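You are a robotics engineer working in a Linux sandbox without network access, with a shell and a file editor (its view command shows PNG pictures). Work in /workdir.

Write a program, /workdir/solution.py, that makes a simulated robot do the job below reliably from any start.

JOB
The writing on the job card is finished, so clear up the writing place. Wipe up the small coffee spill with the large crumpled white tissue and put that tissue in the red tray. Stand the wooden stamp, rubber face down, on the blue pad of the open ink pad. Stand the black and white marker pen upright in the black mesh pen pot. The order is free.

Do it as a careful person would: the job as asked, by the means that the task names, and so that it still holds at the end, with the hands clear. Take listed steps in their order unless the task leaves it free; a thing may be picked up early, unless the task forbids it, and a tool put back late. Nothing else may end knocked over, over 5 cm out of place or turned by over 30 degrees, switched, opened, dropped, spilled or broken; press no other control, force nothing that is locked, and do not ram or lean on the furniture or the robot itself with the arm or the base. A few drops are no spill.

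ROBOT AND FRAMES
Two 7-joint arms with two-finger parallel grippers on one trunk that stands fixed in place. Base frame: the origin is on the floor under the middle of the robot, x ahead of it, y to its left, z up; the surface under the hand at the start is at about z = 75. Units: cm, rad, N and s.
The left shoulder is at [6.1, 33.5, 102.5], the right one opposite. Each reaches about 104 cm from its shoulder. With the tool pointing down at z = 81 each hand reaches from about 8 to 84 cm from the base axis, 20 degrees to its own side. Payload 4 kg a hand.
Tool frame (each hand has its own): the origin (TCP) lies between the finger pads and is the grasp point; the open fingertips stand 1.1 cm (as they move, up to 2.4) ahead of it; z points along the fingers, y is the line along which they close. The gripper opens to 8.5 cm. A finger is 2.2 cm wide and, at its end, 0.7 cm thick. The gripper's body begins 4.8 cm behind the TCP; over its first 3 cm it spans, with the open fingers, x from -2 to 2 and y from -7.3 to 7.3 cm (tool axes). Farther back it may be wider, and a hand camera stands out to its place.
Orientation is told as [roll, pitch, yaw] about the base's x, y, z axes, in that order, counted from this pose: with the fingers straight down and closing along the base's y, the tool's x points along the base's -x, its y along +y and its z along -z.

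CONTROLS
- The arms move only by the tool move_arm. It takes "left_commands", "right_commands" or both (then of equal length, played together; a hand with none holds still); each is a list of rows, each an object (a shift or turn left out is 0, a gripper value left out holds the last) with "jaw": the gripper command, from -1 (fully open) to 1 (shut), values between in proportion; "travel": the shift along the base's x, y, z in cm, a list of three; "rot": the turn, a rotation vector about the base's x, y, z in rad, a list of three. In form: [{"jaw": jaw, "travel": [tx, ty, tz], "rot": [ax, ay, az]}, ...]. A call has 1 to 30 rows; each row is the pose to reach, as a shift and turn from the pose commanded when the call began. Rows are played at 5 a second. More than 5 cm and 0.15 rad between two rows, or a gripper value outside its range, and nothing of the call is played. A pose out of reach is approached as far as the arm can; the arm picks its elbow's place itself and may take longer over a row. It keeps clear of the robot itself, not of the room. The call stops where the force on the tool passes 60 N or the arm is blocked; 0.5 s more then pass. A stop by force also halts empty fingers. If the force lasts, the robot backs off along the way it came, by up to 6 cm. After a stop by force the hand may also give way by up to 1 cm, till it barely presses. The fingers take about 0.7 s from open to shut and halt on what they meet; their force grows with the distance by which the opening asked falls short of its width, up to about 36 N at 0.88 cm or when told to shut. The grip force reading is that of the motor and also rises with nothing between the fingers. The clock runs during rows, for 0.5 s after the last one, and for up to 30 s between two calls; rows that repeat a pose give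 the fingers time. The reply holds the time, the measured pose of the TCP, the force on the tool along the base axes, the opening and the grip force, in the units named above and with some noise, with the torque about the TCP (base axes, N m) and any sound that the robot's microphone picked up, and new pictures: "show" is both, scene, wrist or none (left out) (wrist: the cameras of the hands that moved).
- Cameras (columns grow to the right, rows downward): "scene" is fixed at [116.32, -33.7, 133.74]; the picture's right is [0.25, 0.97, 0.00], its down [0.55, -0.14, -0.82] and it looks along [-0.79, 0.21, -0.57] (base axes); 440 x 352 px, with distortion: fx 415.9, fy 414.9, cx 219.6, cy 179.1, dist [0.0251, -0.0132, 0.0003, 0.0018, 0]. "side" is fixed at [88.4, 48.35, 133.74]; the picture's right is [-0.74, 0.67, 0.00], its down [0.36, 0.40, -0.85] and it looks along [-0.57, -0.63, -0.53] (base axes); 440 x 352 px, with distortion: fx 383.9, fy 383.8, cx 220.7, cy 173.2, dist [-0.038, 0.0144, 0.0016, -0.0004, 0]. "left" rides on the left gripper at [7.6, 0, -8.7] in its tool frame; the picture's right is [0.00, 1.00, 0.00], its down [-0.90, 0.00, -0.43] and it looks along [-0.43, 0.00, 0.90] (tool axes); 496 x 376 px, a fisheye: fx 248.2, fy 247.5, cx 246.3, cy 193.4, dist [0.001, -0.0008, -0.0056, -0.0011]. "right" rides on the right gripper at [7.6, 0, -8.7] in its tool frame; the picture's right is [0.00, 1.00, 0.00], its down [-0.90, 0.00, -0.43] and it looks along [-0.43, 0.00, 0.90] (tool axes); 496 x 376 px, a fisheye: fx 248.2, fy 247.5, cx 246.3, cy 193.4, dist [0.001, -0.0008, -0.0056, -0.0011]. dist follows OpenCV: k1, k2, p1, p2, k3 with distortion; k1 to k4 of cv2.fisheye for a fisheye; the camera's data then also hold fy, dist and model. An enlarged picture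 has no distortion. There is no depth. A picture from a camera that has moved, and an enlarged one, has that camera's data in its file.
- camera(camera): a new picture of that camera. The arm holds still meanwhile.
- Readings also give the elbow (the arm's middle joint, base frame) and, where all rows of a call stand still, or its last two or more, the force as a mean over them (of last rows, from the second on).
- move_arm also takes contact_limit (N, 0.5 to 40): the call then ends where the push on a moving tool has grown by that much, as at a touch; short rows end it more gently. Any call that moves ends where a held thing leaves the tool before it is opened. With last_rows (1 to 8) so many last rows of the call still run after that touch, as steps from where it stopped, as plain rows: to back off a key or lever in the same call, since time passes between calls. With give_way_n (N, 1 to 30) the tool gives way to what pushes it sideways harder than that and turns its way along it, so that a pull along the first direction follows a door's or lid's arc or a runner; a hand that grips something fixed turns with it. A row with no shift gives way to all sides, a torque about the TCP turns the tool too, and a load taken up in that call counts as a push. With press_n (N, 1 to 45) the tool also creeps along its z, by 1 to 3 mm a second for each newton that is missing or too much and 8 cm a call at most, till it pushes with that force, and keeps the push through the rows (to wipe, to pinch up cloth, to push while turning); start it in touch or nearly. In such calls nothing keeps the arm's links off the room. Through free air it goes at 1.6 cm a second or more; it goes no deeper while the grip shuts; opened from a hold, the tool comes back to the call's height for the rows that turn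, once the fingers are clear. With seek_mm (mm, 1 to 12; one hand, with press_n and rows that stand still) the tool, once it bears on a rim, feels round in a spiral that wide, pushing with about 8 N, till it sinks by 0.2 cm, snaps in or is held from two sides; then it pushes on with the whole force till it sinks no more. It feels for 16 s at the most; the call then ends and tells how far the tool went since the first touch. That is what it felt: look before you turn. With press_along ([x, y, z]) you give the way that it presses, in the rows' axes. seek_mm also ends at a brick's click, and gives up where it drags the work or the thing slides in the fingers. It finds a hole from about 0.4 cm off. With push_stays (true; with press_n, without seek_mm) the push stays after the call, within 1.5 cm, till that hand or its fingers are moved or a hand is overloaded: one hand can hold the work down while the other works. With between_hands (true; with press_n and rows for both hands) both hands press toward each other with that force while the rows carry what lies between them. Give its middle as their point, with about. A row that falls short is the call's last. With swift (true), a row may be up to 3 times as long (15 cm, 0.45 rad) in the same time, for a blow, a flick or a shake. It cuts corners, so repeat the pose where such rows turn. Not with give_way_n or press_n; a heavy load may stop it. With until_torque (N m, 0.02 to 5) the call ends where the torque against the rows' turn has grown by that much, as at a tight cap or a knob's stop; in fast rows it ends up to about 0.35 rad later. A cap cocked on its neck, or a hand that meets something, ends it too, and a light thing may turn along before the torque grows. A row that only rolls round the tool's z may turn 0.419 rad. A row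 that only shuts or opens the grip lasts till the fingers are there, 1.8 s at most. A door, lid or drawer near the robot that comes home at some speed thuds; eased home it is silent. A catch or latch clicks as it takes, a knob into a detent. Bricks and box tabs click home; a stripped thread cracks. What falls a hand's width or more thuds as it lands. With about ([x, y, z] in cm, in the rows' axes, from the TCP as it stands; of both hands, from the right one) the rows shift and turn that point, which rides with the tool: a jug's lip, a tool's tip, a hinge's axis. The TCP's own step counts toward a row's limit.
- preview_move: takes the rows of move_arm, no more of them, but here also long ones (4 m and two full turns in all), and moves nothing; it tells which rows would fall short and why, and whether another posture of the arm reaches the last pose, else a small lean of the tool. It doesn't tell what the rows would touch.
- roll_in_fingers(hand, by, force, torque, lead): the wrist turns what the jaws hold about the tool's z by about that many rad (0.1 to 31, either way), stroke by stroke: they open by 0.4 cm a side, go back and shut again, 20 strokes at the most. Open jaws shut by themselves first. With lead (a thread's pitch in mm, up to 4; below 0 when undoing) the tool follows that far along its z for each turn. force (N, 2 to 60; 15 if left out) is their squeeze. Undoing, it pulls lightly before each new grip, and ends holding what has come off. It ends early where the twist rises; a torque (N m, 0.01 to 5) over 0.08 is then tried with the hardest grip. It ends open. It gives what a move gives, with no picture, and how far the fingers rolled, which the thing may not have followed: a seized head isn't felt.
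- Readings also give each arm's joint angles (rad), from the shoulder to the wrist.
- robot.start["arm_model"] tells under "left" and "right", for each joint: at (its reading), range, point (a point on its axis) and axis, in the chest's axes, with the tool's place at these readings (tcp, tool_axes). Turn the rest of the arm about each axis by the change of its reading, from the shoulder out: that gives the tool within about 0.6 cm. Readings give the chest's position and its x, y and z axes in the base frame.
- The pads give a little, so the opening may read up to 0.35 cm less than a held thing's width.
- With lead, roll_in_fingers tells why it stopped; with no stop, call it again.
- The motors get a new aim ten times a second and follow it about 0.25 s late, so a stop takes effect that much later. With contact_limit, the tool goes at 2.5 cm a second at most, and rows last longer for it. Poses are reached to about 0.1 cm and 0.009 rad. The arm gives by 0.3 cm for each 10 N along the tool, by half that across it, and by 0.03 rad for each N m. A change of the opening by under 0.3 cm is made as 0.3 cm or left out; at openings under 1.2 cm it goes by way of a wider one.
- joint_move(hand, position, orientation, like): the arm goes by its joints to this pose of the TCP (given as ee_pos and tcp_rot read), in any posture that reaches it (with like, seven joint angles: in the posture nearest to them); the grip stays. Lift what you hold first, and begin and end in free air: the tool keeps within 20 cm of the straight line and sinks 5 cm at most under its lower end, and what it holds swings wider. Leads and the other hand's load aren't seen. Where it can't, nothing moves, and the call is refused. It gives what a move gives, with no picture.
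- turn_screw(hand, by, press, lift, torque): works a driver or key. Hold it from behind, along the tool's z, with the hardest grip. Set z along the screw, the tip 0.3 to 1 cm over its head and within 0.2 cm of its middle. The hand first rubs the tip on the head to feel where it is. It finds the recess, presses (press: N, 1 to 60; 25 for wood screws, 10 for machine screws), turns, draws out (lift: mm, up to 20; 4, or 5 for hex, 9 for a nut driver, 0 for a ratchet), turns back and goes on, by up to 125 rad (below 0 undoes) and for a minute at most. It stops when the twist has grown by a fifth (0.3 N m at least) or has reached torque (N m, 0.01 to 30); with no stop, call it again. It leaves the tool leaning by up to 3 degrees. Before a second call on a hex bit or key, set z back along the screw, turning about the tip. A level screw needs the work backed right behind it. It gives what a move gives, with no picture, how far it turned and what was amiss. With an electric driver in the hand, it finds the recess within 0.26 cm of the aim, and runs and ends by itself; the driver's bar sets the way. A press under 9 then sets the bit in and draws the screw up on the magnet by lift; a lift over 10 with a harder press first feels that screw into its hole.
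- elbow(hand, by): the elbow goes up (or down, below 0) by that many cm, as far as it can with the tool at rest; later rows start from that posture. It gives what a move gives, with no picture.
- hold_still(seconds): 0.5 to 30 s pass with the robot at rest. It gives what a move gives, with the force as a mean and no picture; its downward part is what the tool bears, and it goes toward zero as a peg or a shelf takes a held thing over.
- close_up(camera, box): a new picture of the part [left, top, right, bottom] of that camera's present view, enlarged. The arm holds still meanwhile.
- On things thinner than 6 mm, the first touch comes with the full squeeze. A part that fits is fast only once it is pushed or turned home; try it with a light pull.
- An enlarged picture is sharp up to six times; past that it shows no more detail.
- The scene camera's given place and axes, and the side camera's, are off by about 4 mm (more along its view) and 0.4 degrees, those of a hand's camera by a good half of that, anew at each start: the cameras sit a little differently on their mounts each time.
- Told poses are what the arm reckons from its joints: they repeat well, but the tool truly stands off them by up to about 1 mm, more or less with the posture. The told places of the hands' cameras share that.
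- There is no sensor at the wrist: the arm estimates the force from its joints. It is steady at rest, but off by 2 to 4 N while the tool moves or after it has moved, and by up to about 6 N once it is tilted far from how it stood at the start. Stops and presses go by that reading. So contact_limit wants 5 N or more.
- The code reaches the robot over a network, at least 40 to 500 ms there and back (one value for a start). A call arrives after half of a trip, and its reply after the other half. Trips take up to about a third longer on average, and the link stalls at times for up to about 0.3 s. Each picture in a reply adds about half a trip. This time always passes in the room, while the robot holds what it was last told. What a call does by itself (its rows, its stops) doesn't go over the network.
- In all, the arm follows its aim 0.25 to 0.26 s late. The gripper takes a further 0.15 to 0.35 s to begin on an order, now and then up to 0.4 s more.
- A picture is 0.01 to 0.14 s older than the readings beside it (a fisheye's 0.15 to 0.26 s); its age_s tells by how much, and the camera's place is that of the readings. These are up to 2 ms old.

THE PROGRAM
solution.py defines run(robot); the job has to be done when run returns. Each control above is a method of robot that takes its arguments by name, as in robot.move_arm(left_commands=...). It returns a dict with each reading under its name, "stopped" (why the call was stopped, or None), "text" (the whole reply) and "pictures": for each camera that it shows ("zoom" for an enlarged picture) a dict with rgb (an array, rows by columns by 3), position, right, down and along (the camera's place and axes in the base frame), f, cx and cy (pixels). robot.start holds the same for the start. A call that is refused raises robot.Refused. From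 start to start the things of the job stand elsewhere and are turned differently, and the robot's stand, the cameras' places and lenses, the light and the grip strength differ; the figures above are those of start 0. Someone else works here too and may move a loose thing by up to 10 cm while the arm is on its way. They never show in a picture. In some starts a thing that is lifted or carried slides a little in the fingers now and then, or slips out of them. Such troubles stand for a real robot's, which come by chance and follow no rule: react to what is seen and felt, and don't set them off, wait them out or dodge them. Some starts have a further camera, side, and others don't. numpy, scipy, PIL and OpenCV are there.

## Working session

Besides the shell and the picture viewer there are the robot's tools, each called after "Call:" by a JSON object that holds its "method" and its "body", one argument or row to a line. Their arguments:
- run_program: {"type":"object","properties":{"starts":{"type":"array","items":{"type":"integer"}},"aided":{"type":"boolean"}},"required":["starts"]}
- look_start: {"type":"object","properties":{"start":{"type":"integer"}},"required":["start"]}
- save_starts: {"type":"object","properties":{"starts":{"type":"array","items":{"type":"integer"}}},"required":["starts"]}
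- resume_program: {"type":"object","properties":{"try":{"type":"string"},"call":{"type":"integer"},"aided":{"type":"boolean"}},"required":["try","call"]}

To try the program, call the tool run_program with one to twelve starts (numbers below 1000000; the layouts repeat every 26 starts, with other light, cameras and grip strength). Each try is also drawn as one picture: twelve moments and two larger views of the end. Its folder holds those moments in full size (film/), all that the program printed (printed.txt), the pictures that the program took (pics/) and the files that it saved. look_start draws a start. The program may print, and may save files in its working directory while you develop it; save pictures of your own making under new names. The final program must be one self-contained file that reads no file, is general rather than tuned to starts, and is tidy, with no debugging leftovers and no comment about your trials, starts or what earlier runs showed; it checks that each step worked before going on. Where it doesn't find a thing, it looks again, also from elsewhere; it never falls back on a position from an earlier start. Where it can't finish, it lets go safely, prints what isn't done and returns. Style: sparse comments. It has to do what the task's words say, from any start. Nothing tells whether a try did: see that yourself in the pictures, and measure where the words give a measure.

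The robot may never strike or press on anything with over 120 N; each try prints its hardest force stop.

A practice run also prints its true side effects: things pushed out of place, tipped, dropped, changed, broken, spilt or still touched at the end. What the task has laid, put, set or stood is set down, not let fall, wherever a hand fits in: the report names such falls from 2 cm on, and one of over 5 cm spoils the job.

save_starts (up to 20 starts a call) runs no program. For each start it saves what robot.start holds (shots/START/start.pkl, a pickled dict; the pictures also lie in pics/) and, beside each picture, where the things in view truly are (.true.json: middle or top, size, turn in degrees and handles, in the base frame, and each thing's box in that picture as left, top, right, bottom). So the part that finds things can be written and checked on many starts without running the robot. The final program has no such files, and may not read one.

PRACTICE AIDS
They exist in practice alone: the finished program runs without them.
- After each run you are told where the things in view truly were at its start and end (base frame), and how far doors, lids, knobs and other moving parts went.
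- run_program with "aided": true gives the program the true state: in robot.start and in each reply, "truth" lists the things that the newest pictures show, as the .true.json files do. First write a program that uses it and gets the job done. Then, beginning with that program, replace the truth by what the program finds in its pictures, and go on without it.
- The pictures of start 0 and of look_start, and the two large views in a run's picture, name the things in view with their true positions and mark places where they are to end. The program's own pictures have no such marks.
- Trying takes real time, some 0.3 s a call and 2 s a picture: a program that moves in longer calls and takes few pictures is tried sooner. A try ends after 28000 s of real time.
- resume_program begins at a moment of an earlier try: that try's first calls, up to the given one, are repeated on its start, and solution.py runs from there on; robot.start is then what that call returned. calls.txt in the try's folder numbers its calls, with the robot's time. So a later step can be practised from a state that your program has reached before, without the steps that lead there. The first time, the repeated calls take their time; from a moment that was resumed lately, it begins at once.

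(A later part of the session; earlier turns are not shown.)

View /workdir/dev/v.png

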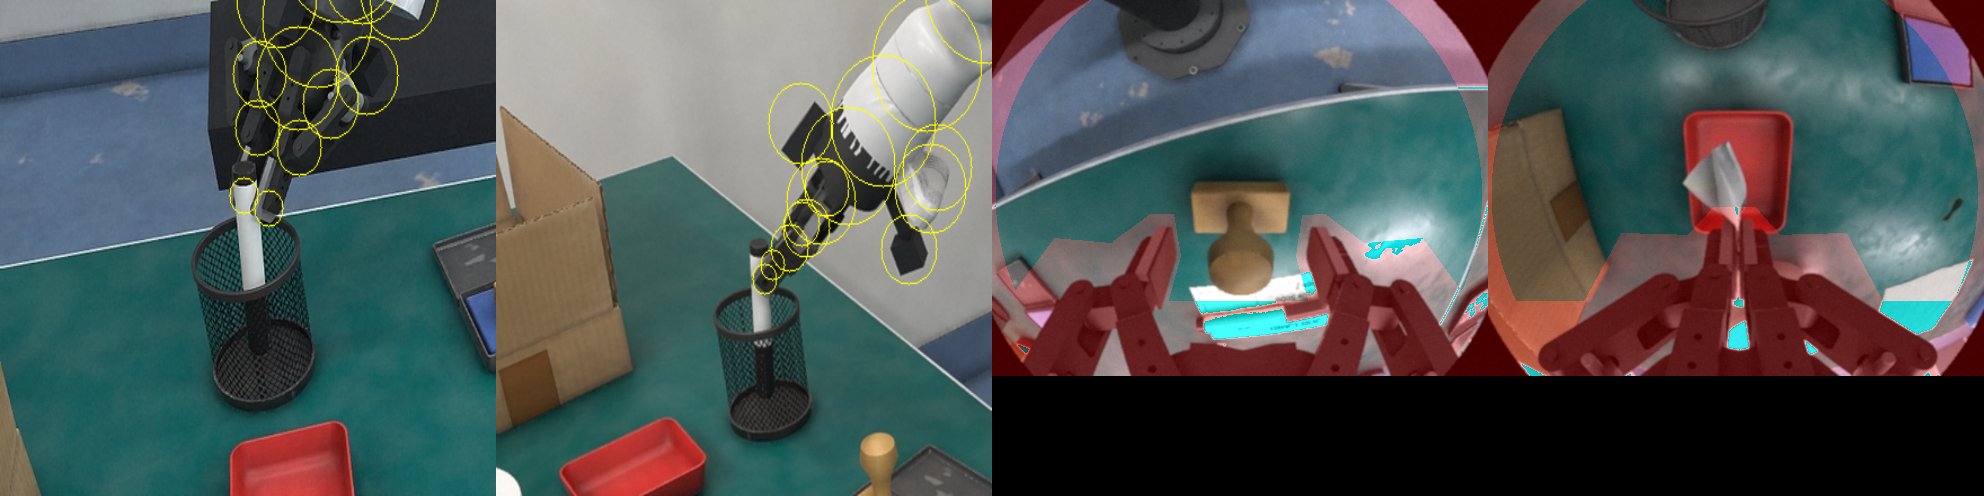

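```bash
cd /workdir; ls -la . dev; cat dev/p1.py
```

```text
.:
total 32
drwxr-xr-x  7 agent agent 4096 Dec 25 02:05 .
drwxr-xr-x 22 root  root  4096 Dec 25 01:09 ..
drwxr-xr-x  2 agent agent 4096 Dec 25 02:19 dev
drwxr-xr-x  2 agent agent 4096 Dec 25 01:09 pics
drwxr-xr-x  8 agent agent 4096 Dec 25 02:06 runs
drwxr-xr-x 42 agent agent 4096 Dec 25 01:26 shots
-rw-r--r--  1 agent agent 4019 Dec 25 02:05 solution.py
drwxr-xr-x  3 agent agent 4096 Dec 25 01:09 start0

dev:
total 22464
drwxr-xr-x 2 agent agent    4096 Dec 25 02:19 .
drwxr-xr-x 7 agent agent    4096 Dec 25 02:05 ..
-rw-r--r-- 1 agent agent    1788 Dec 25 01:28 base.py
-rw-r--r-- 1 agent agent    1743 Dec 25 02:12 col.py
-rw-r--r-- 1 agent agent    3154 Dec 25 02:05 head.py
-rw-r--r-- 1 agent agent 3390159 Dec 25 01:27 left_a.png
-rw-r--r-- 1 agent agent 3431078 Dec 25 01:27 left_b.png
-rw-r--r-- 1 agent agent   18589 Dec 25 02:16 p1.py
-rw-r--r-- 1 agent agent   11930 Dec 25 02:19 p2.py
-rw-r--r-- 1 agent agent 3255026 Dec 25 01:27 right_a.png
-rw-r--r-- 1 agent agent 3286264 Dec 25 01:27 right_b.png
-rw-r--r-- 1 agent agent 2807491 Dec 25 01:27 scene_a.png
-rw-r--r-- 1 agent agent 2739310 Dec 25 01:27 scene_b.png
-rw-r--r-- 1 agent agent 2825623 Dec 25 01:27 scene_c.png
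-rw-r--r-- 1 agent agent     671 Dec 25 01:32 sheet.py
-rw-r--r-- 1 agent agent    1048 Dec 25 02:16 t1.py
-rw-r--r-- 1 agent agent    2576 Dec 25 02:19 t2.py
-rw-r--r-- 1 agent agent     350 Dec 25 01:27 truth.py
-rw-r--r-- 1 agent agent 1186288 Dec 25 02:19 v.png
"""Clears the writing place: stamp onto the ink pad, marker into the pen pot,
spill wiped up with the tissue, tissue into the red tray.

The right arm does the work and finds everything with its hand camera.
Units are cm and rad. A hand pose is [x, y, z, yaw, pitch].
"""
from dataclasses import dataclass

import cv2
import numpy as np
from scipy import ndimage
from scipy.spatial.transform import Rotation

TABLE = 75.0
UP = np.array([0.0, 0.0, 1.0])
DOWN = np.diag([-1.0, 1.0, -1.0])
WORK_AREA = (16.0, 84.0, -68.0, 36.0)

PAD_SIZE, PAD_TOP = (9.6, 5.8), TABLE + 1.4
TRAY_SIZE, TRAY_FLOOR, TRAY_RIM = (11.0, 8.5), TABLE + 0.4, TABLE + 2.8
POT_RADIUS, POT_FLOOR, POT_RIM = 4.0, TABLE + 0.4, TABLE + 9.8
CARD_SIZE = (12.7, 9.0)
STAMP_BLOCK, STAMP_KNOB, STAMP_HEIGHT = (6.0, 3.2), 6.4, 7.8
MARKER_LENGTH, MARKER_RADIUS, MARKER_CAP, MARKER_PLUG = 13.5, 0.9, 4.9, 0.85


# ---------------------------------------------------------------- geometry

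def ramp(value, zero, one):
    return np.clip((value - zero) / (one - zero), 0, 1)


def wrap(angle, period=2 * np.pi):
    return (angle + period / 2) % period - period / 2


def heading(angle):
    return np.array([np.cos(angle), np.sin(angle), 0.0])


def turn(yaw, pitch=0.0, roll=0.0):
    return Rotation.from_euler("xyz", [roll, pitch, yaw]).as_matrix()


def axes(pose):
    """Tool axes. The camera is on the side opposite to heading(yaw); a pitch above 0 points the fingers to that side."""
    return turn(pose[3], pose[4]) @ DOWN


def pose_at(point, yaw, pitch=0.0, offset=(0.0, 0.0, 0.0)):
    """The hand pose that puts `offset` (tool frame) at `point`."""
    return np.r_[np.asarray(point) - turn(yaw, pitch) @ DOWN @ np.asarray(offset), yaw, pitch]


def shifted(pose, shift):
    return pose + np.r_[shift, 0.0, 0.0]


def apart(a, b):
    return float(np.hypot(a[0] - b[0], a[1] - b[1]))


def box_corners(xs, ys, zs):
    return np.array([[x, y, z] for x in xs for y in ys for z in zs], float)


def finger_reach(width):
    """How far the fingertips stand ahead of the TCP."""
    return np.sqrt(5.7 ** 2 - (width / 2 - 0.6) ** 2) - 3.3


def climb(score, start, steps, halvings=4):
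    """Pattern search for a maximum."""
    best, steps = np.array(start, float), np.array(steps, float)
    top = score(best)
    for _ in range(halvings):
        for _ in range(12):
            before = top
            for step in np.r_[np.diag(steps), -np.diag(steps)]:
                value = score(best + step)
                if value > top:
                    best, top = best + step, value
            if top == before:
                break
        steps /= 2
    return best, top


@dataclass
class Thing:
    at: np.ndarray
    yaw: float = 0.0
    score: float = 0.0
    size: tuple = (0.0, 0.0)
    lying: str = ""

    def local(self, points):
        return (np.asarray(points) - self.at) @ turn(self.yaw)


class Grid:
    def __init__(self, area, step):
        self.step = step
        self.x, self.y = np.meshgrid(np.arange(area[0], area[1] + step / 2, step),
                                     np.arange(area[2], area[3] + step / 2, step), indexing="ij")

    @classmethod
    def around(cls, point, radius, step):
        if point is None:
            return cls(WORK_AREA, step)
        return cls((point[0] - radius, point[0] + radius, point[1] - radius, point[1] + radius), step)

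    def points(self, z):
        return np.stack([self.x, self.y, np.full_like(self.x, z)], -1)

    def disc(self, radius):
        size = 2 * int(round(radius / self.step)) + 1
        return cv2.getStructuringElement(cv2.MORPH_ELLIPSE, (size, size))

    def patch(self, radius, yaw=0.0):
        """Coordinates of a kernel's cells along and across the direction yaw."""
        line = np.arange(-int(radius / self.step), int(radius / self.step) + 1) * self.step
        x, y = np.meshgrid(line, line, indexing="ij")
        return x * np.cos(yaw) + y * np.sin(yaw), y * np.cos(yaw) - x * np.sin(yaw)


# ---------------------------------------------------------------- pictures

class View:
    """A picture with colours taken relative to the green table's."""

    def __init__(self, picture, pose=None, width=None):
        self.camera, self.pose = picture, pose
        self.frame = np.array([picture["right"], picture["down"], picture["along"]], float).T
        rgb = cv2.GaussianBlur(picture["rgb"].astype(np.float32), (0, 0), 0.7) + 2
        r, g, b = rgb.transpose(2, 0, 1)
        green = (g > 1.35 * r) & (g > 0.85 * b) & (g > 25)
        table = np.median(rgb[green], 0) if green.sum() > 200 else np.array([50.0, 110.0, 106.0])
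        cast = float(table[2] / table[1] / 0.96)
        r, g, b = r * cast / table[1], g / table[1], b / cast / table[1]
        self.rgb = np.dstack([r, g, b]).astype(np.float32)
        red, blue = r / g, b / g
        neutral = ramp(red, 0.68, 0.88) * ramp(red, 1.45, 1.25) * ramp(blue, 1.3, 1.15)
        self.maps = {
            "table": ramp(red, 0.9, 0.8) * ramp(blue, 1.2, 1.1) * ramp(blue, 0.75, 0.85) * ramp(g, 0.35, 0.5),
            "blue": ramp(blue, 1.2, 1.4) * ramp(red, 1.1, 0.95),
            "red": ramp(red, 1.4, 1.8) * ramp(blue, 0.68, 0.78),
            "wood": ramp(r / b, 1.25, 1.5) * ramp(red, 0.95, 1.05) * ramp(red, 1.7, 1.55) * ramp(blue, 0.9, 0.82) * ramp(g, 0.25, 0.4),
            "pale": ramp(g, 1.05, 1.45) * ramp(red, 0.84, 0.93) * ramp(r / b, 1.55, 1.35) * ramp(blue, 1.2, 1.1),
            "dark": ramp(g, 1.45, 1.1) * np.maximum(neutral * ramp(r / b, 1.6, 1.35), ramp(g, 0.6, 0.4) * ramp(red, 1.6, 1.3)),
            "stain": ramp(g, 0.95, 0.6) * ramp(red, 0.6, 0.8) * ramp(red, 1.7, 1.5),
        }
        self.clear = self._clear_of_hand(width)

    def _clear_of_hand(self, width):
        rows, columns = self.rgb.shape[:2]
        clear = np.ones((rows, columns), np.uint8)
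        if self.pose is None:
            return clear
        v, u = np.mgrid[:rows, :columns]
        clear[np.hypot(u - self.camera["cx"], v - self.camera["cy"]) > 0.98 * self.camera["f"]] = 0
        tool, tip = axes(self.pose).T, finger_reach(width)
        for side in (-1, 1):
            finger = np.r_[box_corners((-1.35, 1.35), side * (width / 2 + np.array([-0.25, 1.0])), (tip + 0.2, tip - 4.5)),
                           box_corners((-1.5, 1.5), (side * (width / 2 + 1.9),), (tip - 2.5,))]
            links = box_corners((-2, 2.1), side * (width / 2 + np.array([0.0, 2.0, 4.5])), (tip - 3.4, -7.5))
            for part in (finger, links):
                cv2.fillConvexPoly(clear, cv2.convexHull(self.project(self.pose[:3] + part @ tool).astype(np.int32)), 0)
        clear[int(self.project(self.pose[:3] + np.array([0.0, 0.0, -2.5]) @ tool)[1]):] = 0
        return clear

    def project(self, points):
        c = self.camera
        x, y, z = np.moveaxis((np.asarray(points, float) - c["position"]) @ self.frame, -1, 0)
        k = c.get("dist", (0, 0, 0, 0, 0))
        if c.get("model") == "fisheye":
            r = np.hypot(x, y) + 1e-9
            t = np.minimum(np.arctan2(r, z), 1.4)
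            s = t * t
            scale = t * (1 + s * (k[0] + s * (k[1] + s * (k[2] + s * k[3])))) / r
            x, y = x * scale, y * scale
        else:
            z = np.maximum(z, 1e-3)
            x, y = x / z, y / z
            s = np.minimum(x * x + y * y, 1.0)
            scale = 1 + s * (k[0] + s * (k[1] + s * k[4]))
            x, y = (x * scale + 2 * k[2] * x * y + k[3] * (s + 2 * x * x),
                    y * scale + 2 * k[3] * x * y + k[2] * (s + 2 * y * y))
        return np.stack([c["cx"] + c["f"] * x, c["cy"] + c.get("fy", c["f"]) * y], -1)

    def sample(self, image, points):
        """Values of an image at a 2-D array of points, and where these are in plain view."""
        pixels = np.clip(self.project(points), -10, 5000).astype(np.float32)
        values = cv2.remap(image, pixels, None, cv2.INTER_LINEAR, borderMode=cv2.BORDER_REPLICATE)
        return values, cv2.remap(self.clear, pixels, None, cv2.INTER_NEAREST) > 0

    def hide(self, mask, margin=2):
        self.clear[cv2.dilate(mask.astype(np.uint8), np.ones((2 * margin + 1,) * 2, np.uint8)) > 0] = 0


def plan_view(views, colour, grid, z, unseen, least=False):
    """A colour map projected onto the level z: the mean over the views, or the least."""
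    stack = np.ma.stack([np.ma.masked_array(values, ~seen) for values, seen in
                         (view.sample(view.maps[colour], grid.points(z)) for view in views)])
    return (stack.min(0) if least else stack.mean(0)).filled(unseen).astype(np.float32)


def box(u, v, length, width, middle=0.0):
    return ramp(length / 2 - abs(u - middle), -0.15, 0.15) * ramp(width / 2 - abs(v), -0.15, 0.15)


def ring(u, v, inner, outer):
    r = np.hypot(u, v)
    return ramp(r - inner, -0.15, 0.15) * ramp(outer - r, -0.15, 0.15)


def unit(kernel):
    return kernel / kernel.sum()


def outlined(u, v, length, width, middle=0.0, border=1.2):
    inside = box(u, v, length, width, middle)
    return unit(inside) - unit(box(u, v, length + 2 * border, width + 2 * border, middle) - inside)


def match(views, near, layers, kernels, period, least, z=TABLE):
    """Finds the place and turn at which kernels(u, v) fit the layers (colour, level) best."""
    reach = 9.0

    def best(grid, yaws, margin):
        maps = [plan_view(views, colour, grid, level, 0.3) for colour, level in layers]
        found = None
        for yaw in yaws:
            fit = sum(cv2.filter2D(image, -1, kernel.astype(np.float32), borderType=cv2.BORDER_REPLICATE)
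                      for image, kernel in zip(maps, kernels(*grid.patch(reach, yaw))))
            if margin:
                fit[:margin] = fit[-margin:] = fit[:, :margin] = fit[:, -margin:] = -1
            cell = np.unravel_index(fit.argmax(), fit.shape)
            if found is None or fit[cell] > found.score:
                found = Thing(np.array([grid.x[cell], grid.y[cell], z]), yaw, float(fit[cell]))
        return found

    rough = best(Grid.around(near, 21, 0.4 if period else 0.2), np.arange(0, period, np.radians(10)) if period else [0.0], 0)
    fine = best(Grid.around(rough.at, reach + 1.2, 0.15), rough.yaw + np.radians(np.arange(-7.5, 8, 1.5) if period else [0]), int(reach / 0.15))
    return fine if fine.score > least else None


# ---------------------------------------------------------------- finding the things

def find_pad(views, near=None):
    return match(views, near, [("blue", PAD_TOP)], lambda u, v: [outlined(u, v, *PAD_SIZE)], np.pi, 0.45, PAD_TOP)


def find_tray(views, near=None):
    def kernels(u, v):
        return [outlined(u, v, *TRAY_SIZE) / 2, outlined(u, v, TRAY_SIZE[0] - 0.6, TRAY_SIZE[1] - 0.6) / 2]
    return match(views, near, [("red", TRAY_RIM), ("red", TABLE + 0.5)], kernels, np.pi, 0.35, TRAY_FLOOR)


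def find_card(views, near=None):
    return match(views, near, [("pale", TABLE)], lambda u, v: [outlined(u, v, *CARD_SIZE)], np.pi, 0.45)


def find_pot(views, near=None):
    def kernels(u, v):
        rim = unit(ring(u, v, 3.5, 4.0)) - 0.65 * unit(ring(u, v, 4.25, 4.9)) - 0.35 * unit(ring(u, v, 2.7, 3.25))
        return [0.7 * rim, 0.3 * (unit(ring(u, v, -1, 3.6)) - unit(ring(u, v, 4.2, 5.2)))]
    return match(views, near, [("dark", POT_RIM - 0.2), ("dark", POT_FLOOR)], kernels, 0, 0.25, POT_FLOOR)


def find_marker(views, near=None):
    """The marker lying down; its yaw points to the cap."""
    barrel = MARKER_LENGTH - MARKER_CAP - MARKER_PLUG

    def kernels(u, v):
        cap = outlined(u, v, MARKER_CAP, 2 * MARKER_RADIUS, (MARKER_LENGTH - MARKER_CAP) / 2, 0.8)
        plug = outlined(u, v, MARKER_PLUG, 1.6, (MARKER_PLUG - MARKER_LENGTH) / 2, 0.6)
        white = unit(box(u, v, barrel, 1.5, (MARKER_PLUG - MARKER_CAP) / 2))
        return [0.5 * cap + 0.2 * plug, 0.3 * white]
    level = TABLE + MARKER_RADIUS
    return match(views, near, [("dark", level + 0.2), ("pale", level + 0.4)], kernels, 2 * np.pi, 0.58, level)


def find_spill(views, near=None):
    def kernels(u, v):
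        return [0.6 * unit(ring(u, v, -1, 0.9)) - 0.6 * unit(ring(u, v, 2.4, 3.4)), 0.4 * unit(ring(u, v, 2.4, 3.4))]
    spill = match(views, near, [("stain", TABLE), ("table", TABLE)], kernels, 0, 0.66)
    if spill:
        grid = Grid.around(spill.at, 2.6, 0.1)
        stain = plan_view(views, "stain", grid, TABLE, 0) > 0.4
        if stain.any():
            spill.at = grid.points(TABLE)[stain].mean(0)
    return spill


def blob_shape(points):
    """Middle, direction, length and width of a cloud of points on a level."""
    middle = points.mean(0)
    along = np.linalg.eigh(np.cov((points - middle)[:, :2].T))[1][:, 1]
    thing = Thing(middle, float(np.arctan2(along[1], along[0])))
    low, high = np.percentile(thing.local(points), [1, 99], axis=0)
    thing.at = middle + turn(thing.yaw) @ ((low + high) / 2)
    thing.size = tuple((high - low)[:2])
    return thing


def find_tissue(views, near=None, level=TABLE + 1.4):
    """A pale, narrow blob. Broad pale things (card, mug, cloth, tub) and the marker are taken away first."""
    grid = Grid.around(near, 22, 0.2)
    pale = plan_view(views, "pale", grid, level, -1, least=True)
    unseen = pale < 0
    mask = cv2.morphologyEx((pale > 0.4).astype(np.uint8), cv2.MORPH_CLOSE, grid.disc(0.2))
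    solid = ndimage.binary_fill_holes(cv2.morphologyEx(mask, cv2.MORPH_CLOSE, grid.disc(0.4))).astype(np.uint8)
    broad = np.zeros_like(mask)
    for yaw in np.radians(np.arange(0, 90, 7.5)):
        broad |= cv2.morphologyEx(solid, cv2.MORPH_OPEN, (box(*grid.patch(5, yaw), 5.8, 5.8) > 0.5).astype(np.uint8))
    card = find_card(views, near)
    if card:
        u, v, _ = np.moveaxis(card.local(grid.points(TABLE)), -1, 0)
        broad |= (box(u, v, *CARD_SIZE) > 0.5).astype(np.uint8)
    mask[cv2.dilate(broad, grid.disc(0.4)) > 0] = 0
    labels, count = ndimage.label(cv2.morphologyEx(mask, cv2.MORPH_OPEN, grid.disc(0.4)))
    ground = np.maximum(plan_view(views, "table", grid, level, 0.5), plan_view(views, "red", grid, level, 0))
    found = []
    for label in range(1, count + 1):
        blob = labels == label
        area = blob.sum() * grid.step ** 2
        if not 5 < area < 60:
            continue
        thing = blob_shape(grid.points(level)[blob])
        border = (cv2.dilate(blob.astype(np.uint8), grid.disc(1.4)) > cv2.dilate(blob.astype(np.uint8), grid.disc(0.6)))
        thing.score = float(ground[border].mean() * ramp(area, 3, 14) * ramp(thing.size[0], 17, 14)
                            * ramp(thing.size[1], 1.2, 2.0) * (1 - unseen[border].mean() / 2))
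        if near is not None:
            thing.score *= float(ramp(apart(thing.at, near), 45, 0))
        found.append(thing)
    best = max(found, key=lambda thing: thing.score, default=None)
    return best if best and best.score > 0.3 else None


def lathe(*rings):
    angles = np.linspace(0, 2 * np.pi, 14, endpoint=False)
    return np.array([[r * np.cos(a), r * np.sin(a), z] for z, r in rings for a in angles])


STAMP_PARTS = [box_corners((-2.95, 2.95), (-1.55, 1.55), (0.35, 2.3)), lathe((2.3, 0.9), (4.9, 0.85)),
               lathe((4.9, 0.85), (STAMP_KNOB, 1.6), (7.6, 1.42), (STAMP_HEIGHT, 0.4))]
STAMP_POINTS = np.concatenate(STAMP_PARTS) - STAMP_KNOB * UP
STAMP_SPLITS = np.cumsum([len(part) for part in STAMP_PARTS])[:-1]
# The stamp's resting attitudes, with the knob's height; when it lies, its foot is toward +x.
STAMP_RESTS = {"": (np.eye(3), STAMP_KNOB),
               "side": (turn(0, -np.pi / 2) @ turn(np.pi / 2), 1.6),
               "end": (turn(0, -np.pi / 2 - 0.33), 1.6)}


class Outline:
    """Tells how well the stamp, in some pose, covers the wood-coloured patch near a point of a view."""

    def __init__(self, view, point, ignore=None):
        self.view = view
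        around = view.project(point + box_corners((-8, 8), (-8, 8), (-2, 2)))
        self.corner = np.clip(around.min(0), 0, np.array(view.clear.shape[::-1]) - 8).astype(int)
        far = np.maximum(around.max(0).astype(int), self.corner + 8)
        window = np.s_[self.corner[1]:far[1], self.corner[0]:far[0]]
        wood = (view.maps["wood"][window] > 0.5).astype(np.uint8)
        wood = cv2.morphologyEx(wood, cv2.MORPH_CLOSE, np.ones((3, 3), np.uint8))
        labels, count = ndimage.label(ndimage.binary_fill_holes(wood))
        areas = np.bincount(labels.ravel(), minlength=2)[1:]
        self.counts = view.clear[window] > 0
        if ignore is not None:
            self.counts &= ~ignore[window] | (labels > 0)
        self.wood = np.isin(labels, 1 + np.flatnonzero(areas > 0.1 * areas.max())) & self.counts

    def overlap(self, knob, attitude):
        pixels = (self.view.project(knob + STAMP_POINTS @ attitude.T) - self.corner) * 8
        drawn = np.zeros(self.wood.shape, np.uint8)
        for part in np.split(pixels.astype(np.int32), STAMP_SPLITS):
            cv2.fillConvexPoly(drawn, cv2.convexHull(part), 1, shift=3)
        drawn = (drawn > 0) & self.counts
        return np.count_nonzero(drawn & self.wood) / max(1, np.count_nonzero(drawn | self.wood))


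def find_stamp(views, near=None, ground=lambda point: TABLE):
    """The stamp, standing or lying; its place is that of the knob."""
    grid = Grid.around(near, 21, 0.25)
    found = []
    for view in views:
        wood = (plan_view([view], "wood", grid, TABLE + 3, 0) > 0.5).astype(np.uint8)
        labels, count = ndimage.label(cv2.morphologyEx(wood, cv2.MORPH_CLOSE, grid.disc(0.5)))
        for label in range(1, count + 1):
            if not 7 < (labels == label).sum() * grid.step ** 2 < 50:
                continue
            middle = grid.points(TABLE + 3)[labels == label].mean(0)
            outline, floor = Outline(view, middle), ground(middle)
            for lying, (attitude, height) in STAMP_RESTS.items():
                def fit(p):
                    return outline.overlap(np.array([p[0], p[1], floor + height]), turn(p[2]) @ attitude)
                yaws = np.arange(0, 2 * np.pi if lying else np.pi, np.pi / 6)
                first = max((np.r_[(middle - (3.4 if lying else 0) * heading(yaw))[:2], yaw] for yaw in yaws), key=fit)
                p, score = climb(fit, first, (0.8, 0.8, 0.25))
                seen = view.sample(view.maps["wood"], (middle + box_corners((-3, 0, 3), (-3, 0, 3), (0,)))[None])[1].mean()
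                score *= (0.96 if lying else 1) * (0.7 + 0.3 * seen)
                found.append(Thing(np.array([p[0], p[1], floor + height]), p[2], score, lying=lying))
    best = max(found, key=lambda thing: thing.score, default=None)
    return best if best and best.score > 0.55 else None
```

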